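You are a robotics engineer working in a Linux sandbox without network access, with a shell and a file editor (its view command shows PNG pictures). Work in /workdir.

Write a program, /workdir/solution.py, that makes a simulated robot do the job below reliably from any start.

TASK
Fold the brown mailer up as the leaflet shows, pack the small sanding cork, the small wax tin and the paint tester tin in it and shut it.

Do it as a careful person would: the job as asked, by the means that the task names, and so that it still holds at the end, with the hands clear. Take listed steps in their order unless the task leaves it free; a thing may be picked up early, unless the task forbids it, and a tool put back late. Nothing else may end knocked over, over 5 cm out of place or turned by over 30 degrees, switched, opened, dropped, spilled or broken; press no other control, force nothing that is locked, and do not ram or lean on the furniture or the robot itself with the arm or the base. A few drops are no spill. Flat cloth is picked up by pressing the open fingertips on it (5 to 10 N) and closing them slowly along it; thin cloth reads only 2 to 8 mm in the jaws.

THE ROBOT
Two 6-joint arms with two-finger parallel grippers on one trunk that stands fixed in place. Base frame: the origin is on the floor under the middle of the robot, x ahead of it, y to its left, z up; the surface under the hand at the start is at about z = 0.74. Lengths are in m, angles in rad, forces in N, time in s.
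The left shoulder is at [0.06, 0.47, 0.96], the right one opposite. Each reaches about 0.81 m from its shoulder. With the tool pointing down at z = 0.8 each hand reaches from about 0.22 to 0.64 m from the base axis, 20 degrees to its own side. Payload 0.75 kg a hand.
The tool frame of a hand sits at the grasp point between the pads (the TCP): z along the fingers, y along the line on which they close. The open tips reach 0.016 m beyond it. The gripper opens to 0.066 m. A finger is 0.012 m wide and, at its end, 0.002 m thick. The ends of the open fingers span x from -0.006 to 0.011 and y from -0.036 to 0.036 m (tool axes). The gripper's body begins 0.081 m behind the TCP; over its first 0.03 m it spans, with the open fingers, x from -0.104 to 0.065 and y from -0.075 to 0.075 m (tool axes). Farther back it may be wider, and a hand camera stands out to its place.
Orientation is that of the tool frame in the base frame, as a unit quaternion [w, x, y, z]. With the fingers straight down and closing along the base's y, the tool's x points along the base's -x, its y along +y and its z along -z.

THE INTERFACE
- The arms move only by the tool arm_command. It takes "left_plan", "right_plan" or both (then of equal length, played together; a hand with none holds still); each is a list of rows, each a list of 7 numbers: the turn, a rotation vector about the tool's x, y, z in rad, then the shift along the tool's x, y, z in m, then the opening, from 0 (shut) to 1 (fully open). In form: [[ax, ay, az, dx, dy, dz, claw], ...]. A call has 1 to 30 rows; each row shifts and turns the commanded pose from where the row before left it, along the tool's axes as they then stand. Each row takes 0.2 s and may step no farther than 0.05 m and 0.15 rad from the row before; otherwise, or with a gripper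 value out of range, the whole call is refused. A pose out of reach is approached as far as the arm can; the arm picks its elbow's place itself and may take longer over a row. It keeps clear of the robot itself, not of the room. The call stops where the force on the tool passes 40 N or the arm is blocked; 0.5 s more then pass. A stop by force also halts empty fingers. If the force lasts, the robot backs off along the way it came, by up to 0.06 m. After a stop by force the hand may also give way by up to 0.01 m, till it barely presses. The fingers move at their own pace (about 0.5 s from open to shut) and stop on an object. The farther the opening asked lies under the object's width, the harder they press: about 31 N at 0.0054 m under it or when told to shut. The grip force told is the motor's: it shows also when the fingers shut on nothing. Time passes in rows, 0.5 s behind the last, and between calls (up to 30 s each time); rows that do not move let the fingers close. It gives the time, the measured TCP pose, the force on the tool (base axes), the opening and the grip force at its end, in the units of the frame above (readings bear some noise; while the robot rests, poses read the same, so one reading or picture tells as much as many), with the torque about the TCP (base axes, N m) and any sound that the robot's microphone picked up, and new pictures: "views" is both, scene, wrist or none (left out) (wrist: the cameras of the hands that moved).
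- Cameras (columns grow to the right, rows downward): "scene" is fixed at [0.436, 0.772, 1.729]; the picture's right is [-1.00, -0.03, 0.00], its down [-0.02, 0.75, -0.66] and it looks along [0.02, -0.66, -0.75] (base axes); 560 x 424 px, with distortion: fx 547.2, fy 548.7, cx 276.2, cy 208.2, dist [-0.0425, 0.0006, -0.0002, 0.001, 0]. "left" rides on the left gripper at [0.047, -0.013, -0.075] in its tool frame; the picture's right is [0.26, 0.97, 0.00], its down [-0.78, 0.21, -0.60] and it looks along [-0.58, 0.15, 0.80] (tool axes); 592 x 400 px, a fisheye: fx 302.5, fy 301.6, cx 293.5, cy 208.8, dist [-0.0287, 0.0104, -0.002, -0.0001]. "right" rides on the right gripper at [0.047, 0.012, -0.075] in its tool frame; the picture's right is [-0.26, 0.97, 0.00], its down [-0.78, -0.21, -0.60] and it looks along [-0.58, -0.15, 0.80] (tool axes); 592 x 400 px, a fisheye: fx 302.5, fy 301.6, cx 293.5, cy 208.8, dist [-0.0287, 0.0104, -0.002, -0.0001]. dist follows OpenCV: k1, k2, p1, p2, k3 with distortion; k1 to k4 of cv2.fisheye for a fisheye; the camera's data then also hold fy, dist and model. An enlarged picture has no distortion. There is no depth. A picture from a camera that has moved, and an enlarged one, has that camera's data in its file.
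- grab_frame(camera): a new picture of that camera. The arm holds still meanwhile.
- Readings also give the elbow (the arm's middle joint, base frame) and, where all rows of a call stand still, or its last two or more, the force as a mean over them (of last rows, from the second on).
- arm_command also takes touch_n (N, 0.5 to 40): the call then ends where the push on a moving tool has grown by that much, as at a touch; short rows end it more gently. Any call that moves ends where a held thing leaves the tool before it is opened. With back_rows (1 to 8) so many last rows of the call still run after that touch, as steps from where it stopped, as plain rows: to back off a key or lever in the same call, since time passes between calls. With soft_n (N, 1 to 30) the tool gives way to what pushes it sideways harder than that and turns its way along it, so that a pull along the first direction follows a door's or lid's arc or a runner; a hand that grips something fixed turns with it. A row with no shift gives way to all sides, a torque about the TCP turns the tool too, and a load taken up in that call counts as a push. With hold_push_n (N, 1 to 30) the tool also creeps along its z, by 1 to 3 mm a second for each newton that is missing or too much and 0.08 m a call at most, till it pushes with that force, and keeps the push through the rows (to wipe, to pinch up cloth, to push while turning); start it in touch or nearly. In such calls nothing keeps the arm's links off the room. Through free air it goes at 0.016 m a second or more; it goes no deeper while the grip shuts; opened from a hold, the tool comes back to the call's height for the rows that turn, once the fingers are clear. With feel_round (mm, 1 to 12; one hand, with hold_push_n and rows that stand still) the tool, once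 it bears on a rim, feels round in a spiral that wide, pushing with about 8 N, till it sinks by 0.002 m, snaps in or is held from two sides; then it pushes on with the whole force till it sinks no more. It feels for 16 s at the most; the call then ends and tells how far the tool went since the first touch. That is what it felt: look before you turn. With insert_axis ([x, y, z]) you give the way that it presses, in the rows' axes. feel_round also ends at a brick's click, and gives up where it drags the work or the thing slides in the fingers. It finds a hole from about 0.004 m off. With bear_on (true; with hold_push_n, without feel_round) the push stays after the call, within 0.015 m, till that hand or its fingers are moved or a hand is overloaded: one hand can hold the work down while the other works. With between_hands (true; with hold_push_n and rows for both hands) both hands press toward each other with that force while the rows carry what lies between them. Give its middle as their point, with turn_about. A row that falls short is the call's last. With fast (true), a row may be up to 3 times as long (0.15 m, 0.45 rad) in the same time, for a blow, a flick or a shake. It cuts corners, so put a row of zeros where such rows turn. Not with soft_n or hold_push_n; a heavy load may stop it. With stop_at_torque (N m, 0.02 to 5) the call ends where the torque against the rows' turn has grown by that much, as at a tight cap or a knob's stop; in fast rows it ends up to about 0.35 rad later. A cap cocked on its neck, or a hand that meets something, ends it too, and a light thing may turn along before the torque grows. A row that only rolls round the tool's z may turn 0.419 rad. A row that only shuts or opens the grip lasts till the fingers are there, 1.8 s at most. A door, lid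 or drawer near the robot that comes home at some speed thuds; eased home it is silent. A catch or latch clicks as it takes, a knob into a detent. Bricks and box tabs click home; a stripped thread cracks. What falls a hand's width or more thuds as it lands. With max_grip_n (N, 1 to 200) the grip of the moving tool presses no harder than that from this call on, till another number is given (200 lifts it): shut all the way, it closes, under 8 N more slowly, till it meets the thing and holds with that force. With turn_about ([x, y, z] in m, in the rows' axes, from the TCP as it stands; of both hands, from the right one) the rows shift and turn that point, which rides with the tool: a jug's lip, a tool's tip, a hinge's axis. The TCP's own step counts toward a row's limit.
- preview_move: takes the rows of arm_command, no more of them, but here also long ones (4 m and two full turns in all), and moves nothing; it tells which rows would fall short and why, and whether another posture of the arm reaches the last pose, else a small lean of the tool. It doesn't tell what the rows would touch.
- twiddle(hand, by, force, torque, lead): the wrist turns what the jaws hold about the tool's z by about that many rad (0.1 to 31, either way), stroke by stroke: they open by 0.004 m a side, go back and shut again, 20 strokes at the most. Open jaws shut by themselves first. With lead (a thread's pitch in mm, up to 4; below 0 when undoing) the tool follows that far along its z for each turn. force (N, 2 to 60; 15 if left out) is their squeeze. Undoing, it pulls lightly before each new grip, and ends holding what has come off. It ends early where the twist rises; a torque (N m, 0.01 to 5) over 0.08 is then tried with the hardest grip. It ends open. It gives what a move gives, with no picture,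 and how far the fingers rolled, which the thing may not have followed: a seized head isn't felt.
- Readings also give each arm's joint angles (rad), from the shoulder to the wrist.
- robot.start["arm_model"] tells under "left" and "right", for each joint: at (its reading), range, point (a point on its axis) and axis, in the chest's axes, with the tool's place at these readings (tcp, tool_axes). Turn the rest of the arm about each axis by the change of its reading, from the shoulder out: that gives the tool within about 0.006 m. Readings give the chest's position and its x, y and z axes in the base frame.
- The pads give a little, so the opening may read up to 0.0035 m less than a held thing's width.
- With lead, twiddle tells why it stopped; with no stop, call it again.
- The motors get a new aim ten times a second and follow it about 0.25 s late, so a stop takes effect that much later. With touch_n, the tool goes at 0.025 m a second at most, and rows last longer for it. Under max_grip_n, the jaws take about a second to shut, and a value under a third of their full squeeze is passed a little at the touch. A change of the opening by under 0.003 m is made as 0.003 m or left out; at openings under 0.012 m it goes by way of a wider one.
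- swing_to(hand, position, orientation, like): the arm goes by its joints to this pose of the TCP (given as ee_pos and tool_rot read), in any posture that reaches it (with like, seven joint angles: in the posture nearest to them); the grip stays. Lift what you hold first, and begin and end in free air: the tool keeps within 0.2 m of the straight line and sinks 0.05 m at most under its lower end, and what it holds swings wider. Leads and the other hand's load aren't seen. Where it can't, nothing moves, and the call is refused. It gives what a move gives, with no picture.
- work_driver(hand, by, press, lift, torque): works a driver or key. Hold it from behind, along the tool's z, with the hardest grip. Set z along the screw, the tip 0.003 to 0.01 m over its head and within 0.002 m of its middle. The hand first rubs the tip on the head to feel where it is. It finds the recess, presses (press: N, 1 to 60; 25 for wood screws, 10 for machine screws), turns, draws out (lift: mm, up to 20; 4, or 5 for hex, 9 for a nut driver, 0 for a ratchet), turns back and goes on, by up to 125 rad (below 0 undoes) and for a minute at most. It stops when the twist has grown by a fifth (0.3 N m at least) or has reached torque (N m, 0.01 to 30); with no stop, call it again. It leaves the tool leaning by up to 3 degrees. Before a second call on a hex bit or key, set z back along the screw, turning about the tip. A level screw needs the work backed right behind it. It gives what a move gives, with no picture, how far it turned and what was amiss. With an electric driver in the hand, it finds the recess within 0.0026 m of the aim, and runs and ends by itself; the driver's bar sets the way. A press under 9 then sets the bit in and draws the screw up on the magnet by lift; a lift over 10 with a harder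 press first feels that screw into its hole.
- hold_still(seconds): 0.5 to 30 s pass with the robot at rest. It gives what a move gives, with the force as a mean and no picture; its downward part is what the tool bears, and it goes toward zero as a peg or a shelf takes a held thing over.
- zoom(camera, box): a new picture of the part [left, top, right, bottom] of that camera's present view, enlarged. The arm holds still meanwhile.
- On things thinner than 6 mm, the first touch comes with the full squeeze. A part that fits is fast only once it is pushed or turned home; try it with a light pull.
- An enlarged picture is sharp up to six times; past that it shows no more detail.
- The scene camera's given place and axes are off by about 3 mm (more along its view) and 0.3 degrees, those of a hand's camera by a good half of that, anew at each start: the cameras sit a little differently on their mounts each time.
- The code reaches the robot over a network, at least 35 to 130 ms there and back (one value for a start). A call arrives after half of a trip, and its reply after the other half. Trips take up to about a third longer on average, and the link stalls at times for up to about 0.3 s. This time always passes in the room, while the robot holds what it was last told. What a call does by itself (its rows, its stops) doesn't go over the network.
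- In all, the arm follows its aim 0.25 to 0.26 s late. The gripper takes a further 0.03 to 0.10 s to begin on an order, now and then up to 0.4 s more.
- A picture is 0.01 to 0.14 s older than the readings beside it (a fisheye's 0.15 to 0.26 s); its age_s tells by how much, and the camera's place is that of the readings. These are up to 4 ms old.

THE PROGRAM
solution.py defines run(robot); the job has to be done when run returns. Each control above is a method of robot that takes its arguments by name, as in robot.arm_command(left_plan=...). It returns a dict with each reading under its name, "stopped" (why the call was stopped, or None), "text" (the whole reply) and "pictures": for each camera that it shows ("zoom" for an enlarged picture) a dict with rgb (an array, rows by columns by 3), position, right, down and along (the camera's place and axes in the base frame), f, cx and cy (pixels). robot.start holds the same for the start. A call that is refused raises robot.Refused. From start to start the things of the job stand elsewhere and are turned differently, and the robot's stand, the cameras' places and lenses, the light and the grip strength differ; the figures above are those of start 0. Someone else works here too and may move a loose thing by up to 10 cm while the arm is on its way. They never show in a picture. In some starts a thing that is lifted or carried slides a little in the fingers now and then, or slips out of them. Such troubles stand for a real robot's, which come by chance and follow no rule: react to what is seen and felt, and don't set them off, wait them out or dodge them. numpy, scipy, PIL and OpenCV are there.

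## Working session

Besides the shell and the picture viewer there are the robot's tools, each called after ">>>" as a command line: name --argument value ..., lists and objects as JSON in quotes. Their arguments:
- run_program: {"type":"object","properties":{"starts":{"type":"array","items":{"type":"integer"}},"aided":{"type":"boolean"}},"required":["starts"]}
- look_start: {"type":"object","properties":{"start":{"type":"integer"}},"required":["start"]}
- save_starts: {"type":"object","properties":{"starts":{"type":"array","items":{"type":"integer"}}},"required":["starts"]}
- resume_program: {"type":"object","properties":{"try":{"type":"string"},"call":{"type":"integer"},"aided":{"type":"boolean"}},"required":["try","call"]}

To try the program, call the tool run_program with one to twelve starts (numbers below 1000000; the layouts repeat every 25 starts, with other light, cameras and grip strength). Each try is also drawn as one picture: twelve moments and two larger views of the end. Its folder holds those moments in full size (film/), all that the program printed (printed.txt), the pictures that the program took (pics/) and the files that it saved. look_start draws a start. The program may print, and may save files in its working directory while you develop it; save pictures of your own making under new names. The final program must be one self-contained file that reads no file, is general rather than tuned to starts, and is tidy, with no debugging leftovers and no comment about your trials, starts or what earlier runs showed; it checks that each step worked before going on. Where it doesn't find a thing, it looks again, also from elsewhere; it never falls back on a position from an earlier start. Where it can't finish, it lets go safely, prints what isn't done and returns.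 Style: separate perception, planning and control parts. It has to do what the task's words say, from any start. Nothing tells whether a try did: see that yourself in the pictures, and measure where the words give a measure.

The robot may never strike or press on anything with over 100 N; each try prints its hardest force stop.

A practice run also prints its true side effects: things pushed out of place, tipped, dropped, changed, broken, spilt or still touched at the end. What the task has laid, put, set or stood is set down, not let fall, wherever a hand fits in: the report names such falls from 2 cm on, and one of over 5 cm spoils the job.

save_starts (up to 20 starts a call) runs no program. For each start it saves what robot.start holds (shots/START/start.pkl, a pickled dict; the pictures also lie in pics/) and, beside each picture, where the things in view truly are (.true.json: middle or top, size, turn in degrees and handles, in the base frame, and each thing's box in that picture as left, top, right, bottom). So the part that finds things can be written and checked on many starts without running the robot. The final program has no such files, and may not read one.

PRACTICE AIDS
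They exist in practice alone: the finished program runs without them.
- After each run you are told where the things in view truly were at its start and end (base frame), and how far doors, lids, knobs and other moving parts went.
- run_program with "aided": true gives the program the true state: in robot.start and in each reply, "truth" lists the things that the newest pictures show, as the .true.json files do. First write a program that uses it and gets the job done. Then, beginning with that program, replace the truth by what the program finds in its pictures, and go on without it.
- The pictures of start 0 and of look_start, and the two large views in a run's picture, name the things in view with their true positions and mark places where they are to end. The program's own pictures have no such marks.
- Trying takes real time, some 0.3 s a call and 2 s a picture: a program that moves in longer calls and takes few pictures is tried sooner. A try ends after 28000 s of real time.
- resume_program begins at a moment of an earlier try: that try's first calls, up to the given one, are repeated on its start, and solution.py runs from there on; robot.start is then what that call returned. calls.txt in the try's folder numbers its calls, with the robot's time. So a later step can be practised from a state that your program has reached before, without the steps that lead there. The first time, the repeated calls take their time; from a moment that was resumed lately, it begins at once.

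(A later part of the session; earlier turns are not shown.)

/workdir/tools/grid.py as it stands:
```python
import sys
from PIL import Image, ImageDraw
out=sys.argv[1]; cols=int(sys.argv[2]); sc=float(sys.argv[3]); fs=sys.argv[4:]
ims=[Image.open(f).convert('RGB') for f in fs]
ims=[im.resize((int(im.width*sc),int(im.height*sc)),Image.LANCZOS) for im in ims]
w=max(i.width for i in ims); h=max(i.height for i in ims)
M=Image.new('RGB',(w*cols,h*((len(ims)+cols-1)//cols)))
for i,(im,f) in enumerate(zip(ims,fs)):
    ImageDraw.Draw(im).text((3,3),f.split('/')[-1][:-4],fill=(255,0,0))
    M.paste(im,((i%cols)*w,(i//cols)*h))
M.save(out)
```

View /workdir/view/a.png

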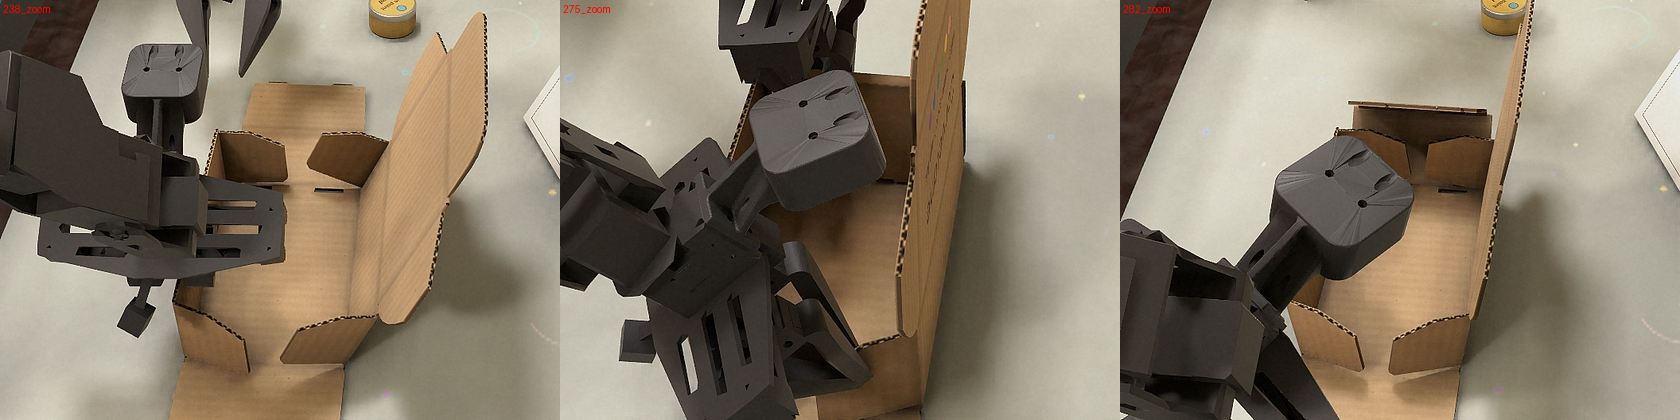

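```bash
cd /workdir && ls . src exp tools && wc -l src/* exp/dev.py && cat mk.sh last.sh
```

```text
.:
exp
last.sh
mk.sh
old
pics
runs
shots
solution.py
src
start0
tools
view

exp:
base0.py
cal0.pkl
dev.py
e1.py
e10.py
e11.py
e12.py
e13.py
e14.py
e15.py
e16.py
e17.py
e18.py
e19.py
e2.py
e3.py
e4.py
e5.py
e6.py
e7.py
e8.py
e9.py

src:
a_geom.py
b_model.py
c_percept.py
d_plan.py
d_room.py
e_control.py
f_job.py

tools:
c1.py
c2.py
c3.py
c4.py
c5.py
c6.py
cal0.py
cal1.py
cam.py
clear.py
ed.py
fit0.py
grid.py
grip0.py
jm.py
kp.py
kp2.py
mont.py
opt.py
plat.py
plot.py
rect0.py
s1.py
s2.py
s3.py
s4.py
s5.py
s6.py
s7.py
top.py
truthgeo.py
  192 src/a_geom.py
   74 src/b_model.py
   42 src/c_percept.py
  159 src/d_plan.py
   91 src/d_room.py
  197 src/e_control.py
   57 src/f_job.py
  133 exp/dev.py
  945 total
#!/bin/bash
# mk.sh exp/x.py [checkpoint.pkl]
cd /workdir; cat src/*.py exp/dev.py > solution.py
[ -n "$2" ] && echo "CK='$(base64 -w0 $2)'" >> solution.py
cat $1 >> solution.py; python3 -c "import ast;ast.parse(open('solution.py').read())"; date
#!/bin/bash
cd /workdir; date; D=$(ls -d runs/* | tail -1); echo $D; cat $D/log.txt; P=$(ls $D/pics/*.png | grep -v /000_ | tail -${1:-9}); [ -n "$P" ] && python3 tools/grid.py view/a.png ${2:-3} ${3:-0.8} $P
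```

```bash
cd /workdir && cat src/a_geom.py src/b_model.py src/c_percept.py
```

```text
import re
from typing import NamedTuple

import cv2
import numpy as np
from scipy.ndimage import map_coordinates
from scipy.optimize import least_squares
from scipy.spatial.distance import cdist
from scipy.spatial.transform import Rotation

# ======================================================================================
# Geometry and kinematics. Lengths are in mm, joint angles in rad, other angles in degrees.
# ======================================================================================

LEFT, RIGHT = 1, -1
SIDES = (LEFT, RIGHT)
NAME = {LEFT: "left", RIGHT: "right"}
TABLE_Z = 740.0
EX, EY, EZ = np.eye(3)

UPPER_ARM = np.array([59.55, 0.0, 300.0])
FOREARM, HAND_LENGTH = 300.0, 199.8
JOINT_LOW = np.array([-3.05, -1.81, 0.04, -3.05, 0.03, -3.05])  # the wrist keeps to one side of straight
JOINT_HIGH = np.array([3.05, 1.22, 3.10, 3.05, 2.19, 3.05])
TIP = np.array([3.0, 0.0, 16.0])  # middle of the shut fingertips in the tool frame
FULL_OPENING = 66.0


def unit(v):
    v = np.asarray(v, float)
    return v / (np.linalg.norm(v, axis=-1, keepdims=True) + 1e-12)


def sind(a):
    return np.sin(np.radians(a))


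def cosd(a):
    return np.cos(np.radians(a))


def wrap(a):
    return (a + 180.0) % 360.0 - 180.0


def heading(v):
    return np.degrees(np.arctan2(v[1], v[0]))


def turn(axis, degrees):
    return cv2.Rodrigues(np.radians(degrees) * unit(axis))[0]


def rotvec(R):
    return Rotation.from_matrix(R).as_rotvec()


def pose(R=None, p=(0, 0, 0)):
    T = np.eye(4)
    if R is not None:
        T[:3, :3] = R
    T[:3, 3] = p
    return T


def inverse(T):
    return pose(T[:3, :3].T, -T[:3, :3].T @ T[:3, 3])


def apply(T, points):
    return np.asarray(points, float) @ T[:3, :3].T + T[:3, 3]


def turn_about(point, axis, degrees):
    R = turn(axis, degrees)
    return pose(R, point - R @ point)


def shifted(T, by):
    return pose(p=by) @ T


def nudge(x):
    """The pose for a small shift (mm) and turn (rad), given as six numbers."""
    return pose(cv2.Rodrigues(np.array(x[3:6], float))[0], x[:3])


def on_table(x, y, yaw):
    return pose(turn(EZ, yaw), (x, y, TABLE_Z))


def blend(A, B, s):
    """The pose a share s of the way from A to B; the fingertips go straight."""
    R = A[:3, :3] @ cv2.Rodrigues(s * rotvec(A[:3, :3].T @ B[:3, :3]))[0]
    return pose(R, (1 - s) * apply(A, TIP) + s * apply(B, TIP) - R @ TIP)


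def _rz(a):
    c, s = np.cos(a), np.sin(a)
    return np.array([[c, -s, 0], [s, c, 0], [0, 0, 1.0]])


def _ry(a):
    c, s = np.cos(a), np.sin(a)
    return np.array([[c, 0, s], [0, 1.0, 0], [-s, 0, c]])


def shoulder(side):
    return np.array([60.0, 470.0 * side, 960.0])


def _links(side, q):
    """Joint axes, a point on each, and the tool pose. Both arms use the right arm's joint signs here."""
    upper = _rz(q[0]) @ _ry(q[1])
    fore = upper @ _ry(q[2]) @ _rz(q[3])
    R = fore @ _ry(q[4]) @ _rz(q[5])
    elbow = shoulder(side) + upper @ UPPER_ARM
    wrist = elbow + FOREARM * fore[:, 2]
    axes = np.array([EZ, upper[:, 1], upper[:, 1], fore[:, 2], fore[:, 1], R[:, 2]])
    points = np.array([shoulder(side), shoulder(side), elbow, wrist, wrist, wrist])
    return axes, points, pose(R, wrist + HAND_LENGTH * R[:, 2])


def forward(side, q):
    return _links(side, q)[2]


def jacobian(side, q, point=TIP):
    """Shift of a point of the tool (first three rows) and turn of the tool, for each joint."""
    axes, points, T = _links(side, q)
    return np.hstack([np.cross(axes, apply(T, point) - points), axes]).T


def solve_arm(side, T, margin=0.0):
    """Joint angles for a tool pose; None if it is out of reach or within `margin` of a limit."""
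    w = T[:3, 3] - HAND_LENGTH * T[:3, 2] - shoulder(side)
    upper, kink = np.linalg.norm(UPPER_ARM), np.arctan2(UPPER_ARM[0], UPPER_ARM[2])
    reach = np.linalg.norm(w)
    if not 120 < reach < upper + FOREARM - 1 - 100 * margin:
        return None
    bend = np.arccos((reach**2 - upper**2 - FOREARM**2) / (2 * upper * FOREARM))
    lean = np.arctan2(np.hypot(w[0], w[1]), w[2]) - np.arctan2(FOREARM * np.sin(bend), upper + FOREARM * np.cos(bend))
    waist = np.arctan2(w[1], w[0])
    M = (_rz(waist) @ _ry(lean + bend)).T @ T[:3, :3]
    q = np.array([waist, lean - kink, bend + kink, np.arctan2(M[1, 2], M[0, 2]),
                  np.arccos(np.clip(M[2, 2], -1, 1)), np.arctan2(M[2, 1], -M[2, 0])])
    return q if np.all(q > JOINT_LOW + margin) and np.all(q < JOINT_HIGH - margin) else None


class Step(NamedTuple):
    """A waypoint of a hand: its pose, its opening, and the force (N) that its fingertips exert."""

    pose: np.ndarray
    opening: float
    push: np.ndarray = np.zeros(3)

    def placed(self, frame):
        return Step(frame @ self.pose, self.opening, frame[:3, :3] @ self.push)

    def mirrored(self, side):
        """A step planned for the left hand, as the hand on `side` makes it."""
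        S = np.diag([1.0, side, 1.0, 1.0])
        return Step(S @ self.pose @ S, self.opening, S[:3, :3] @ self.push)

    def moved(self, by):
        return Step(shifted(self.pose, by), self.opening)

    def pushing(self, push):
        return Step(self.pose, self.opening, np.asarray(push, float))

    def opened(self, opening):
        return Step(self.pose, opening, self.push)

    @property
    def lowest(self):
        """The lowest corner of the fingertips."""
        ys = self.opening / 2 + np.array([0.0, 2.0])
        corners = apply(self.pose, [(x, y, TIP[2]) for x in (-2.5, 8.5) for y in (*ys, *-ys)])
        return corners[corners[:, 2].argmin()]

    def resting_at(self, level):
        return self.moved((level - self.lowest[2]) * EZ)

    def toward(self, other, s):
        return Step(blend(self.pose, other.pose, s), (1 - s) * self.opening + s * other.opening,
                    (1 - s) * self.push + s * other.push)


class Trouble(Exception):
    """A step could not be done."""


# ======================================================================================
# The mailer. Its frame lies on the table under the middle of the floor panel:
# x (u) runs toward the lid, y (v) to the left, z up. Panels are given as they lie flat.
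# ======================================================================================

CARD = 2.7
HALF_DEPTH, HALF_WIDTH, WALL = 54.0, 88.3, 58.0
EAR_V, WALL_TOP_V, INNER_V, INNER_END_V = 85.0, 146.4, 153.2, 207.7
LID_U, TUCK_U, TUCK_END_U, WING_V = 112.0, 216.0, 266.7, 77.0
EAR_END_V, WING_END_V = 133.7, 125.3


class Panel:
    """A stiff panel on a crease. `creased` lists the polygon's sides that are creases, not cuts."""

    def __init__(self, parent, hinge, outward, polygon, creased):
        self.parent = parent
        self.hinge = np.array([*hinge, CARD / 2])
        self.outward = np.array([*outward, 0.0])
        self.axis = np.cross(self.outward, EZ)
        self.polygon = np.array(polygon, float)
        self.creased = [i % len(polygon) for i in creased]


def _both_halves(half):
    return half + [(u, -v) for u, v in half[::-1]]


def _build_panels():
    panels = {
        "floor": Panel(None, (0, 0), (1, 0), _both_halves([(-54, 88.3), (54, 88.3)]), [0, 1, 2, 3]),
        "front": Panel("floor", (-HALF_DEPTH, 0), (-1, 0),
                       _both_halves([(-54, 85), (-112, 85), (-112, 10.5), (-104.5, 7.4), (-101.5, 0.1)]), [0, -2, -1]),
        "back": Panel("floor", (HALF_DEPTH, 0), (1, 0), _both_halves([(54, 85), (112, 85)]), [0, 1, 2, 3]),
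        "lid": Panel("back", (LID_U, 0), (1, 0), _both_halves([(112, 77), (216, 77)]), [0, 1, 2, 3]),
        "tuck": Panel("lid", (TUCK_U, 0), (1, 0), _both_halves(
            [(216, 72.3), (246.7, 72.3), (254.4, 70.8), (260.8, 66.4), (265.2, 60), (266.7, 52.3)]), [-1]),
    }
    ear = [(57, 85), (57, 129.7), (61, 133.7), (93.7, 133.7), (108.2, 109.3), (109.2, 85)]
    wing = [(114, 77), (116, 87.3), (122.3, 97.3), (130.7, 107), (143, 116.7), (158, 125.3), (191.7, 125.3), (208.5, 77)]
    for s in SIDES:
        for name, parent, polygon, creased in (
            ("front ear", "front", [(-u, v) for u, v in ear], [-1]),
            ("back ear", "back", ear, [-1]),
            ("outer", "floor", [(-55, 88.3), (-55, 146.4), (55, 146.4), (55, 88.3)], [1, 3]),
            ("top", ("outer", s), [(-51, 146.4), (-51, 153.2), (51, 153.2), (51, 146.4)], [1, 3]),
            ("inner", ("top", s), [(-50.7, 153.2), (-48, 207.7), (48, 207.7), (50.7, 153.2)], [3]),
            ("wing", "lid", wing, [-1]),
        ):
            panels[name, s] = Panel(parent, (0, s * polygon[0][1]), (0, s), [(u, s * v) for u, v in polygon], creased)
    return panels


PANELS = _build_panels()


class Mailer:
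    """Where the mailer lies and how far each crease is folded."""

    def __init__(self, frame, folds=None):
        self.frame = frame
        self.folds = {name: 0.0 for name in PANELS} | (folds or {})

    def folded(self, folds):
        return Mailer(self.frame, self.folds | folds)

    def placement(self, name):
        """Takes a point of a panel from the flat blank to the mailer's frame."""
        panel = PANELS[name]
        if panel.parent is None:
            return np.eye(4)
        return self.placement(panel.parent) @ turn_about(panel.hinge, panel.axis, self.folds[name])


# ======================================================================================
# Perception
# ======================================================================================


class View:
    """A picture with its camera. `frame` has the columns right, down, along and position."""

    def __init__(self, picture, frame=None):
        self.rgb = np.asarray(picture["rgb"])
        self.focal = np.array([picture["f"], picture.get("fy", picture["f"])])
        self.centre = np.array([picture["cx"], picture["cy"]])
        self.model, self.dist = picture.get("model"), picture.get("dist")
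        self.frame = frame if frame is not None else self.reported_frame(picture)

    @staticmethod
    def reported_frame(picture):
        R = Rotation.from_matrix(np.stack([picture[k] for k in ("right", "down", "along")], 1)).as_matrix()
        return pose(R, 1000 * np.asarray(picture["position"]))

    def project(self, points, frame=None):
        x, y, z = np.moveaxis(apply(inverse(self.frame if frame is None else frame), points), -1, 0)
        if self.model == "fisheye":
            r = np.hypot(x, y) + 1e-9
            angle = np.minimum(np.arctan2(r, z), 1.6)
            scale = angle * np.polyval([*self.dist[::-1], 1], angle**2) / r
            x, y = x * scale, y * scale
        else:
            x, y = x / np.maximum(z, 1), y / np.maximum(z, 1)
            if self.dist is not None:
                k1, k2, p1, p2, k3 = self.dist
                r2 = np.minimum(x * x + y * y, 2)
                gain = 1 + k1 * r2 + k2 * r2**2 + k3 * r2**3
                x, y = (x * gain + 2 * p1 * x * y + p2 * (r2 + 2 * x * x),
                        y * gain + p1 * (r2 + 2 * y * y) + 2 * p2 * x * y)
        return np.stack([x, y], -1) * self.focal + self.centre


def sample(image, pixels):
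    return map_coordinates(image, [pixels[..., 1], pixels[..., 0]], order=1, cval=0.0)
```

```bash
cd /workdir && cat src/d_plan.py src/d_room.py
```

```text
# ======================================================================================
# Planning. Strokes are lists of steps for the left hand in the mailer's frame; the right hand
# mirrors them. `end` is BACK or FRONT.
# ======================================================================================

BACK, FRONT = 1, -1
WALL_AT = {BACK: "back", FRONT: "front"}
EAR_AT = {BACK: "back ear", FRONT: "front ear"}
WIDE = 62.0
SKIN = CARD / 2 + 1.0  # from the middle of the card to the middle of a fingertip that touches it


def hand(point, tilt, roll, opening=0.0, jaw=0, toward=-90.0):
    """The step that puts a fingertip (`jaw` +1 or -1), or the middle between both, at `point`.

    The fingers lean by `tilt` to point `toward` that heading. At `roll` 0 the jaw +1 lies toward the lid and
    the hand's camera outward; at 90 that jaw lies outward and the camera toward the front.
    """
    upright = np.array([[0, 1.0, 0], [1, 0, 0], [0, 0, -1]])
    R = turn([sind(toward), -cosd(toward), 0], tilt) @ turn(EZ, roll + toward + 90) @ upright
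    return Step(pose(R, point - R @ (TIP + jaw * (opening / 2 + 1) * EY)), opening)


def behind_wall(end, angle, height, v):
    """The place of a fingertip on the outside of the front or back wall, `height` from its crease."""
    return np.array([end * (HALF_DEPTH + height * cosd(angle) + SKIN * sind(angle)), v,
                     CARD / 2 + height * sind(angle) - SKIN * cosd(angle)])


def at_edge(point, tilt=5.0):
    return hand(point, tilt, 90, WIDE, 1)


def nip_arc(start, radius, top, force):
    """A fingertip that presses against a flap's cut edge carries it up by friction."""
    return [at_edge(start + radius * np.array([0, cosd(a) - 1, sind(a)]), 5 - a / 4)
            .pushing([0, -force * cosd(a), -force * sind(a)]) for a in np.linspace(0, top, 5)[1:]]


def pinch(folds, name, point, toward, face=1, opening=0.0, jaw=0):
    """Jaws round a panel, the fingertips at its `point` and pointing `toward` a heading, both as it lay flat.

    With `face` 1 the jaw +1 is on the panel's outside. With a `jaw` given, that one touches the panel.
    """
    z, y = np.array([cosd(toward), sind(toward), 0]), -face * EZ
    R = np.stack([np.cross(y, z), y, z], 1)
    touching = TIP + jaw * max(opening - CARD, 0) / 2 * EY
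    return Step(Mailer(None, folds).placement(name) @ pose(R, [*point, CARD / 2] - R @ touching), opening)


def ear_held_low(end, wall, ear=50.0, opening=0.0):
    name = EAR_AT[end], LEFT
    return pinch({WALL_AT[end]: wall, name: ear}, name, (end * 92, 94), -118 if end == BACK else -70, 1, opening, 1)


def under_ear(end):
    """The outer jaw slides under a raised ear as a wedge, and the jaws shut on it."""
    slide = [hand([end * u, v, z], 58, 90, WIDE, 1) for u, v, z in ((82, 146, 12), (82, 141, 3), (84, 124, 3), (90, 102, 5))]
    return slide + [ear_held_low(end, 0, 45, WIDE)] + [ear_held_low(end, 0, 50, w) for w in (50, 40, 30, 20, 10, 0, 0)]


def wall_raised(end, angles):
    return [ear_held_low(end, a, np.interp(a, [0, 60], [50, 40 if end == BACK else 48])) for a in angles]


def ear_held(end, wall, ear=None, opening=0.0):
    """A grip on an ear by which its wall can be bent right over: the ear is turned so that the hand stays aloft."""
    name = EAR_AT[end], LEFT
    if ear is None:
        ear = np.interp(wall, [60, 80, 105, 135], [25, 12, -15, -20])
    return pinch({WALL_AT[end]: wall, name: ear}, name, (end * 90, 106), -90 - end * 38, -end, opening)


def wall_pressed(end, wall):
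    """Shut fingertips on the outside of the front or back wall, with the hand clear of the lid."""
    v, tilts, roll, toward = (60, (73, 35), 34, -150) if end == BACK else (45, (54, 25), -90, 0)
    return hand(behind_wall(end, wall, 42, v), np.interp(wall, [70, 160], tilts), roll, toward=toward)


def floor_hold(end):
    return hand([-16, 56, CARD], 53, 0, 36).resting_at(CARD)


def side_hold(end):
    return hand([0, 142, CARD], 45, 0, 60).resting_at(CARD)


def backed_off(step, distance=70.0):
    return step.moved(-distance * step.pose[:3, 2])


def standby():
    return hand([-30, 250, 150], 25, 40, WIDE)


def crimp(folds, name, along, toward, radius=22.0):
    """One jaw sweeps a flap round from behind; then both press it flat on the panel that bears it."""
    panel = PANELS[name]
    foot = panel.hinge + along * np.abs(panel.axis)
    face = -1 if name[0] == "front ear" else 1

    def sweep(angle, opening):
        step = pinch({}, "floor", (foot + (radius * cosd(angle) + SKIN * sind(angle)) * panel.outward)[:2], toward, face, opening)
        step = step.moved((radius * sind(angle) - SKIN * cosd(angle) - opening / 2 - 1) * EZ)
        return step.placed(Mailer(None, folds).placement(panel.parent))

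    angles = np.linspace(min(folds[name] - 30, 60), 120, 6)
    return ([sweep(a, max(radius * sind(min(a, 90)) + 12, 14)) for a in angles]
            + [sweep(140, 22), sweep(157, 14), sweep(172, 7).opened(0)])


def at_thing(place, tilt, opening):
    """Jaws round a thing whose frame is `place`; they close along its y."""
    R = turn(EY, -tilt) @ turn(EX, 180)
    return Step(place @ pose(R, -R @ TIP), opening).resting_at(place[2, 3] + 4)


def ear_turned(folds, end, angle, opening=0.0):
    name = EAR_AT[end], LEFT
    toward, face = (-140, 1) if end == BACK else (-16, -1)
    return pinch(folds | {name: angle}, name, (end * 88, 108), toward, face, opening)


def front_hold(wall=90.0, opening=0.0):
    return pinch({"front": wall}, "front", (-88, 35), -32, -1, opening)


def on_inner(outer, top, inner, radius=20.0):
    """Where (v, z) a fingertip touches the outside of the inner wall."""
    mailer = Mailer(None, {("outer", LEFT): outer, ("top", LEFT): top, ("inner", LEFT): inner})
    return apply(mailer.placement(("inner", LEFT)), [0, INNER_V + radius, -1])[1:]


def side_raised():
    """The outer jaw slides under the inner wall, raises the side and lays the inner wall level."""

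    def outer_jaw(place, lean):
        point = np.array([-15.0, *place])
        return hand(point, 58 - lean / 3, 90, WIDE, 1).placed(turn_about(point, EY, -lean))

    slide = [outer_jaw(place, 0) for place in ((222, 12), (217, 3), (195, 3), (172, 4))]
    return slide + [outer_jaw(on_inner(*folds), folds[0] / 9) for folds in (
        (10, 12, 12), (30, 10, 10), (50, 10, 10), (70, 12, 12), (90, 16, 14), (91, 32, 18), (91, 48, 22), (91, 62, 26))]


def astride(place, tilt, opening, inner=True):
    """The jaws on either side of a side wall, with the inner or the outer fingertip at `place` (v, z)."""
    point = np.array([-18.0, *place])
    return hand(point, tilt, -90, opening, 1 if inner else -1).placed(turn_about(point, EY, -7))


def side_rolled():
    """The inner jaw tips the inner wall into the box, the outer one gathers the side, and both press it together."""
    return ([astride(on_inner(*folds), 12, WIDE) for folds in ((40, 15, 5), (65, 25, 10), (88, 40, 20), (88, 62, 28), (86, 72, 40))]
            + [astride(on_inner(88, 72, 40), 12, w) for w in (50, 40)]
            + [astride((HALF_WIDTH + SKIN + 1, z), tilt, w, False) for z, tilt, w in ((48, 10, 29), (42, 6, 26), (34, 2, 22), (24, 0, 18), (14, 0, 16))]
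            + [astride((HALF_WIDTH - 2.4, 14), 0, 0, False)])


# ---- finding a way through free air


def _hand_spheres():
    """Spheres (x, y, z, radius) that cover the hand, and for each the jaw that it rides on."""
    finger = [(3, 1.5, 13, 4.5), (2, 3.5, 4, 7), (1, 7, -8, 10), (-1, 11, -22, 14),
              (-9, 14, -40, 13), (9, 14, -40, 13), (-14, 16, -62, 15), (14, 16, -62, 15)]
    spheres = [(x, jaw * y, z, r, jaw) for jaw in (1, -1) for x, y, z, r in finger]
    spheres += [(0, y, -88, 22, 0) for y in range(-60, 61, 24)] + [(0, 0, z, 36, 0) for z in (-120, -155, -195)]
    spheres += [(52, y, -81, 17, 0) for y in (-12, 12)] + [(-90, 0, -118, 35, 0), (-45, 0, -112, 18, 0)]
    return np.array(spheres, float)


HAND_SPHERES = _hand_spheres()
FOREARM_SPHERES = np.array([60.0, 120.0, 180.0, 240.0])
ARM_RADII = np.r_[HAND_SPHERES[:, 3], np.full(len(FOREARM_SPHERES), 40.0)]


def arm_spheres(side, q, opening):
    axes, points, T = _links(side, q)
    centres = HAND_SPHERES[:, :3] + np.outer(HAND_SPHERES[:, 4], opening / 2 * EY)
    return np.vstack([apply(T, centres), points[3] - np.outer(FOREARM_SPHERES, axes[3])])


def block(frame, low, high):
    """An obstacle: the pose of its middle and its half sizes."""
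    low, high = np.array(low, float), np.array(high, float)
    return frame @ pose(p=(low + high) / 2), (high - low) / 2


def mailer_blocks(mailer):
    return [block(mailer.frame @ mailer.placement(name), [*panel.polygon.min(0), 0], [*panel.polygon.max(0), CARD])
            for name, panel in PANELS.items()]


FIXED_BLOCKS = [block(np.eye(4), (-500, -1500, 0), (1500, 1500, TABLE_Z)), block(np.eye(4), (-200, -700, 770), (195, 700, 848))]


class Room:
    """What one arm has to keep clear of."""

    def __init__(self, side, opening, blocks, other_arm):
        self.side, self.opening, self.other_arm = side, opening, other_arm
        self.into = np.array([inverse(frame) for frame, _ in FIXED_BLOCKS + blocks])
        self.half = np.array([half for _, half in FIXED_BLOCKS + blocks])

    def gaps(self, way):
        centres = np.array([arm_spheres(self.side, q, self.opening) for q in way])
        local = (centres.reshape(-1, 3) @ self.into[:, :3, :3].reshape(-1, 3).T).reshape(*centres.shape[:2], -1, 3)
        beyond = np.maximum(np.abs(local + self.into[:, :3, 3]) - self.half, 0)
        to_blocks = np.sqrt((beyond**2).sum(3).min(2))
        to_arm = (cdist(centres.reshape(-1, 3), self.other_arm) - ARM_RADII).min(1).reshape(to_blocks.shape)
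        return (np.minimum(to_blocks, to_arm) - ARM_RADII).min(1)

    def way(self, start, goal, wanted=20.0):
        """Joint angles, row by row, from `start` to `goal`: a short way that keeps its distance."""
        end_gaps = self.gaps([start, goal])

        def judge(vias):
            way = joint_rows([start, *vias, goal])
            rows = np.arange(len(way))
            due = np.minimum(wanted, np.minimum(end_gaps[0] + 3 * rows, end_gaps[1] + 3 * rows[::-1]))
            gaps = self.gaps(way)
            lack = np.maximum(due - gaps, 0)
            return len(way) + (lack**2).sum() / 10, lack.max(), gaps.min(), vias

        best = judge([])
        rng = np.random.default_rng(0)
        for attempt in range(400):
            if best[1] < 4 and (attempt == 0 or attempt > 80):
                break
            if attempt % 2 and len(best[3]):
                vias = best[3] + rng.normal(0, 0.06, (2, 6))
            else:
                vias = np.linspace(start, goal, 6)[[1, 4]] + rng.normal(0, 0.2, (2, 6)) - [0, 0.15, 0, 0, 0, 0]
            best = min(best, judge(np.clip(vias, TRAVEL_LOW, TRAVEL_HIGH)), key=lambda verdict: verdict[0])
        if best[2] < min(0.0, end_gaps.min() - 3):
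            raise Trouble(f"there is no free way for the {NAME[self.side]} hand")
        return joint_rows([start, *best[3], goal])


TRAVEL_LOW, TRAVEL_HIGH = JOINT_LOW + [0.1, 0.1, 0.4, 0.1, 0.3, 0.1], JOINT_HIGH - 0.1


def joint_rows(corners):
    rows = [corners[0]]
    for a, b in zip(corners, corners[1:]):
        rows += list(np.linspace(a, b, 2 + int((np.abs(b - a) * [18, 18, 14, 8, 9, 7]).max()))[1:])
    return np.array(rows)
```

```bash
cd /workdir && cat src/e_control.py src/f_job.py
```

```text
# ======================================================================================
# Control
# ======================================================================================


class Servo:
    """How far a command must lead the soft, sticky joints. A Kalman filter refines it in free air.

    The state: the error of the reckoned command pose, then for each joint a factor on its friction,
    a factor on its sag, and a drifting remainder.
    """

    FRICTION = np.array([2.0, 1.3, 3.0, 2.0, 4.0, 2.0]) / 1000
    FRICTION_PER_LEVER = np.array([0.0, 2.75, 1.3, 3.0, 3.0, 0.0]) / 1e5
    SAG_PER_LEVER = np.array([0.0, 4.35, 2.4, 8.0, 8.0, 0.0]) / 1e5
    STIFFNESS = np.array([70.0, 300.0, 250.0, 20.0, 100.0, 10.0]) * 1000  # N mm per rad
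    NOISE = np.repeat([0.7, 0.004], 3)
    DRIFT = np.repeat([0.0, 0.0, 0.0, 0.0004], 6)

    def __init__(self, side, q):
        self.side = side
        self.factors = np.repeat([1.0, 1.0, 0.0], 6)
        self.covariance = np.diag(np.repeat([0.0, 0.2, 0.2, 0.001], 6) ** 2)
        self.restart(q, 6.0, 0.025)

    def restart(self, q, shift=0.3, tilt=0.002):
        """Takes the pose at `q` for the robot's present command, good to `shift` mm and `tilt` rad."""
        self.aim, self.sense, self.strain = q, np.zeros(6), np.zeros(6)
        self.command = forward(self.side, q)
        self.anchor = self.command[:3, 3]
        self.covariance[:6], self.covariance[:, :6] = 0.0, 0.0
        self.covariance[:6, :6] = np.diag(np.repeat([shift, tilt], 3) ** 2)

    def _lead_terms(self):
        lever = jacobian(self.side, self.aim, [0, 0, -130])[2]
        friction = self.sense * (self.FRICTION + self.FRICTION_PER_LEVER * np.abs(lever))
        return np.hstack([np.diag(friction), np.diag(self.SAG_PER_LEVER * lever), np.eye(6)])

    def command_for(self, aim, push):
        strain = jacobian(self.side, aim)[:3].T @ push / self.STIFFNESS
        self.sense = np.clip(self.sense + (aim - self.aim + 0.15 * (strain - self.strain)) / 0.0006, -1, 1)
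        self.aim, self.strain = aim, strain
        return forward(self.side, aim + self._lead_terms() @ self.factors + strain)

    def learn(self, q):
        """Takes in where the joints came to rest after a move through free air."""
        J = jacobian(self.side, q)
        spread = np.eye(6)
        spread[:3, 3:] = np.cross(np.eye(3), apply(self.command, TIP) - self.anchor).T
        H = np.hstack([spread, -J @ self._lead_terms()])
        P = self.covariance + np.diag(self.DRIFT**2)
        S = H @ P @ H.T + np.diag(self.NOISE**2)
        surprise = J @ (q - self.aim)
        if surprise @ np.linalg.solve(S, surprise) > 60:
            self.covariance = P + np.diag((3 * self.DRIFT) ** 2)
            return
        gain = np.linalg.solve(S, H @ P).T
        change = gain @ surprise
        self.covariance = P - gain @ S @ gain.T
        self.factors += change[6:]
        self.command = shifted(nudge(change) @ shifted(self.command, -self.anchor), self.anchor)


class Arm:
    """One arm: its readings, its calibration and the step that it was last sent to."""

    def __init__(self, side, reply):
        self.side = side
        self.offsets = np.zeros(6)
        self.read(reply)
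        self.servo = Servo(side, self.q)
        self.opening, self.push = self.width, np.zeros(3)

    def read(self, reply):
        name, s = NAME[self.side], -self.side
        q = np.array(reply[name + "_joint angles"])[[0, 1, 3, 4, 5, 6]] * [s, 1, 1, s, 1, s]
        missing = 1000 * np.array(reply[name + "_ee_pos"]) - forward(self.side, q)[:3, 3]
        self.q = q + np.linalg.pinv(jacobian(self.side, q, np.zeros(3))[:3]) @ missing
        self.width = 1000 * reply[name + "_width"]
        self.force = np.array(reply[name + "_ft_force"])

    @property
    def pose(self):
        return forward(self.side, self.q + self.offsets)

    @property
    def goal(self):
        return Step(forward(self.side, self.servo.aim + self.offsets), self.opening, self.push)

    @property
    def miss(self):
        """From where the fingertips were sent to where they are."""
        return apply(self.pose, TIP) - apply(self.goal.pose, TIP)

    def joints_for(self, T):
        q = solve_arm(self.side, T)
        if q is None:
            raise Trouble(f"the {NAME[self.side]} hand cannot reach {np.round(T[:3, 3])}")
        return q

    def command_for(self, step):
        self.opening, self.push = step.opening, step.push
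        return self.servo.command_for(self.joints_for(step.pose) - self.offsets, step.push)

    def row_to(self, command):
        change = inverse(self.servo.command) @ command
        self.servo.command = command
        claw = np.clip(self.opening / FULL_OPENING, 0, 1)
        return [float(x) for x in (*rotvec(change[:3, :3]), *change[:3, 3] / 1000, claw)]

    def stopped(self):
        self.servo.restart(self.q)
        self.push = np.zeros(3)


def rows_between(A, B, speed, turn_speed=0.13):
    way = np.linalg.norm(apply(B, TIP) - apply(A, TIP))
    angle = np.linalg.norm(rotvec(A[:3, :3].T @ B[:3, :3]))
    return max(1, int(np.ceil(max(way / speed, angle / turn_speed))))


class Rig:
    """Moves the hands along true poses, given in the base frame."""

    def __init__(self, robot):
        self.robot = robot
        self.arms = {side: Arm(side, robot.start) for side in SIDES}

    def move(self, side, steps, speed=12.0, free=False, **options):
        self.follow({side: steps}, speed, free, **options)

    def follow(self, paths, speed=12.0, free=False, **options):
        """Takes each hand in `paths` straight from step to step, all in time; `speed` is in mm a row.

        `free` says that the hands touch nothing at the end.
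        """
        dense = {side: [self.arms[side].goal] for side in paths}
        for steps in zip(*paths.values()):
            legs = [(dense[side][-1], step) for side, step in zip(paths, steps)]
            rows = max(rows_between(a.pose, b.pose, speed) for a, b in legs)
            for side, (a, b) in zip(paths, legs):
                dense[side] += [a.toward(b, (i + 1) / rows) for i in range(rows)]
        self._play({side: steps[1:] for side, steps in dense.items()}, free, **options)

    def swing(self, goals):
        """Takes each hand in `goals` through free air to its step, by the shortest way for the joints."""
        ways = {}
        for side, step in goals.items():
            arm = self.arms[side]
            ways[side] = np.array([arm.servo.aim + arm.offsets, arm.joints_for(step.pose)])
        rows = 2 + int(max((np.abs(way[1] - way[0]) * [12, 12, 10, 7, 7, 7]).max() for way in ways.values()))
        self._play({side: [Step(forward(side, q), goals[side].opening) for q in np.linspace(*way, rows)[1:]]
                    for side, way in ways.items()}, free=True)

    def travel(self, side, step, blocks):
        """Takes a hand through free air to its step, round the `blocks` and the other arm."""
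        arm, other = self.arms[side], self.arms[-side]
        room = Room(side, max(step.opening, arm.width), blocks, arm_spheres(-side, other.q + other.offsets, other.width))
        way = room.way(arm.servo.aim + arm.offsets, arm.joints_for(step.pose))
        self._play({side: [Step(forward(side, q), step.opening) for q in way[1:]]}, free=True)

    def wait(self, seconds):
        self._read(self.robot.hold_still(seconds=seconds))

    def _play(self, paths, free, carrying=False, **options):
        arms = [self.arms[side] for side in paths]
        for arm in arms:
            for step in paths[arm.side]:
                arm.joints_for(step.pose)
        plans, step_of_row = {arm.side: [] for arm in arms}, []
        for number, steps in enumerate(zip(*paths.values())):
            legs = [(arm.servo.command, arm.command_for(step)) for arm, step in zip(arms, steps)]
            rows = max(rows_between(A, B, 45.0, 0.148) for A, B in legs)
            step_of_row += [number] * rows
            for arm, (A, B) in zip(arms, legs):
                plans[arm.side] += [arm.row_to(blend(A, B, (i + 1) / rows)) for i in range(rows)]
        for first in range(0, len(step_of_row), 30):
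            rows = {NAME[side] + "_plan": plan[first:first + 30] for side, plan in plans.items()}
            reply = self.robot.arm_command(**rows, **options)
            self._read(reply)
            why = reply["stopped"] or ("from this posture" in reply["text"] and "the arm could not follow")
            if why:
                for arm in arms:
                    arm.stopped()
                if "left the tool" not in why or carrying:
                    raise Trouble(why)
                reached = step_of_row[first + int(re.search(r"row (\d+)", why)[1]) - 1]
                return self._play({side: steps[reached:] for side, steps in paths.items()}, free, **options)
        if free and "out of reach" not in reply["text"]:
            for arm in arms:
                arm.servo.learn(arm.q)

    def _read(self, reply):
        for arm in self.arms.values():
            arm.read(reply)


# ======================================================================================
# The job
# ======================================================================================


class Job:
    def __init__(self, robot):
        self.rig = Rig(robot)
        self.mailer = None

    # ---- moving in the mailer's frame

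    def in_base(self, side, step):
        return step.mirrored(side).placed(self.mailer.frame)

    def now(self, side):
        """Where a hand is, as a step for the left hand."""
        arm = self.rig.arms[side]
        return Step(inverse(self.mailer.frame) @ arm.pose, arm.opening).mirrored(side)

    def do(self, side, steps, speed=12.0, free=False, **options):
        self.rig.move(side, [self.in_base(side, step) for step in steps], speed, free, **options)

    def travel(self, side, step):
        self.rig.travel(side, self.in_base(side, step), mailer_blocks(self.mailer) + self.other_blocks())

    def approach(self, side, step, distance=70.0):
        self.travel(side, backed_off(step, distance).moved(distance / 3 * EZ))
        self.do(side, [backed_off(step, distance / 2), step], 25, free=True)

    def withdraw(self, side, distance=70.0):
        step = self.now(side)
        self.do(side, [backed_off(step, distance / 2), backed_off(step, distance).moved(distance / 3 * EZ)], 25, free=True)

    def stand_by(self, *sides):
        for side in sides:
            self.travel(side, standby())

    def press(self, side, step, force=15.0):
        """Sets the fingertips down and leaves them pressing."""
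        self.approach(side, step.moved(10 * EZ))
        self.do(side, [step.moved(EZ), step.pushing(-6 * EZ)], 5)
        step = step.resting_at(self.now(side).lowest[2]).pushing(-force * EZ)
        self.do(side, [step])
        return step

    # ---- folding

    def nip(self, side, u, edge_v, radius, top, force=7.0):
        outside = at_edge(np.array([u, edge_v + 5, 0]))
        level = (self.press(side, outside, 1.0).pose - outside.pose)[2, 3]
        start = np.array([u, edge_v + 1, level])
        butting = at_edge(start)
        self.do(side, [butting.pushing([0, -2.5, -1]), butting.pushing([0, -3, -8]), butting.pushing([0, -force, -6])], 1.5)
        start += (self.now(side).pose - butting.pose)[:3, 3] * [0, 1, 1]
        self.do(side, nip_arc(start, radius, top, force), 14)
        self.do(side, [self.now(side).moved([0, 15, 10])])
```

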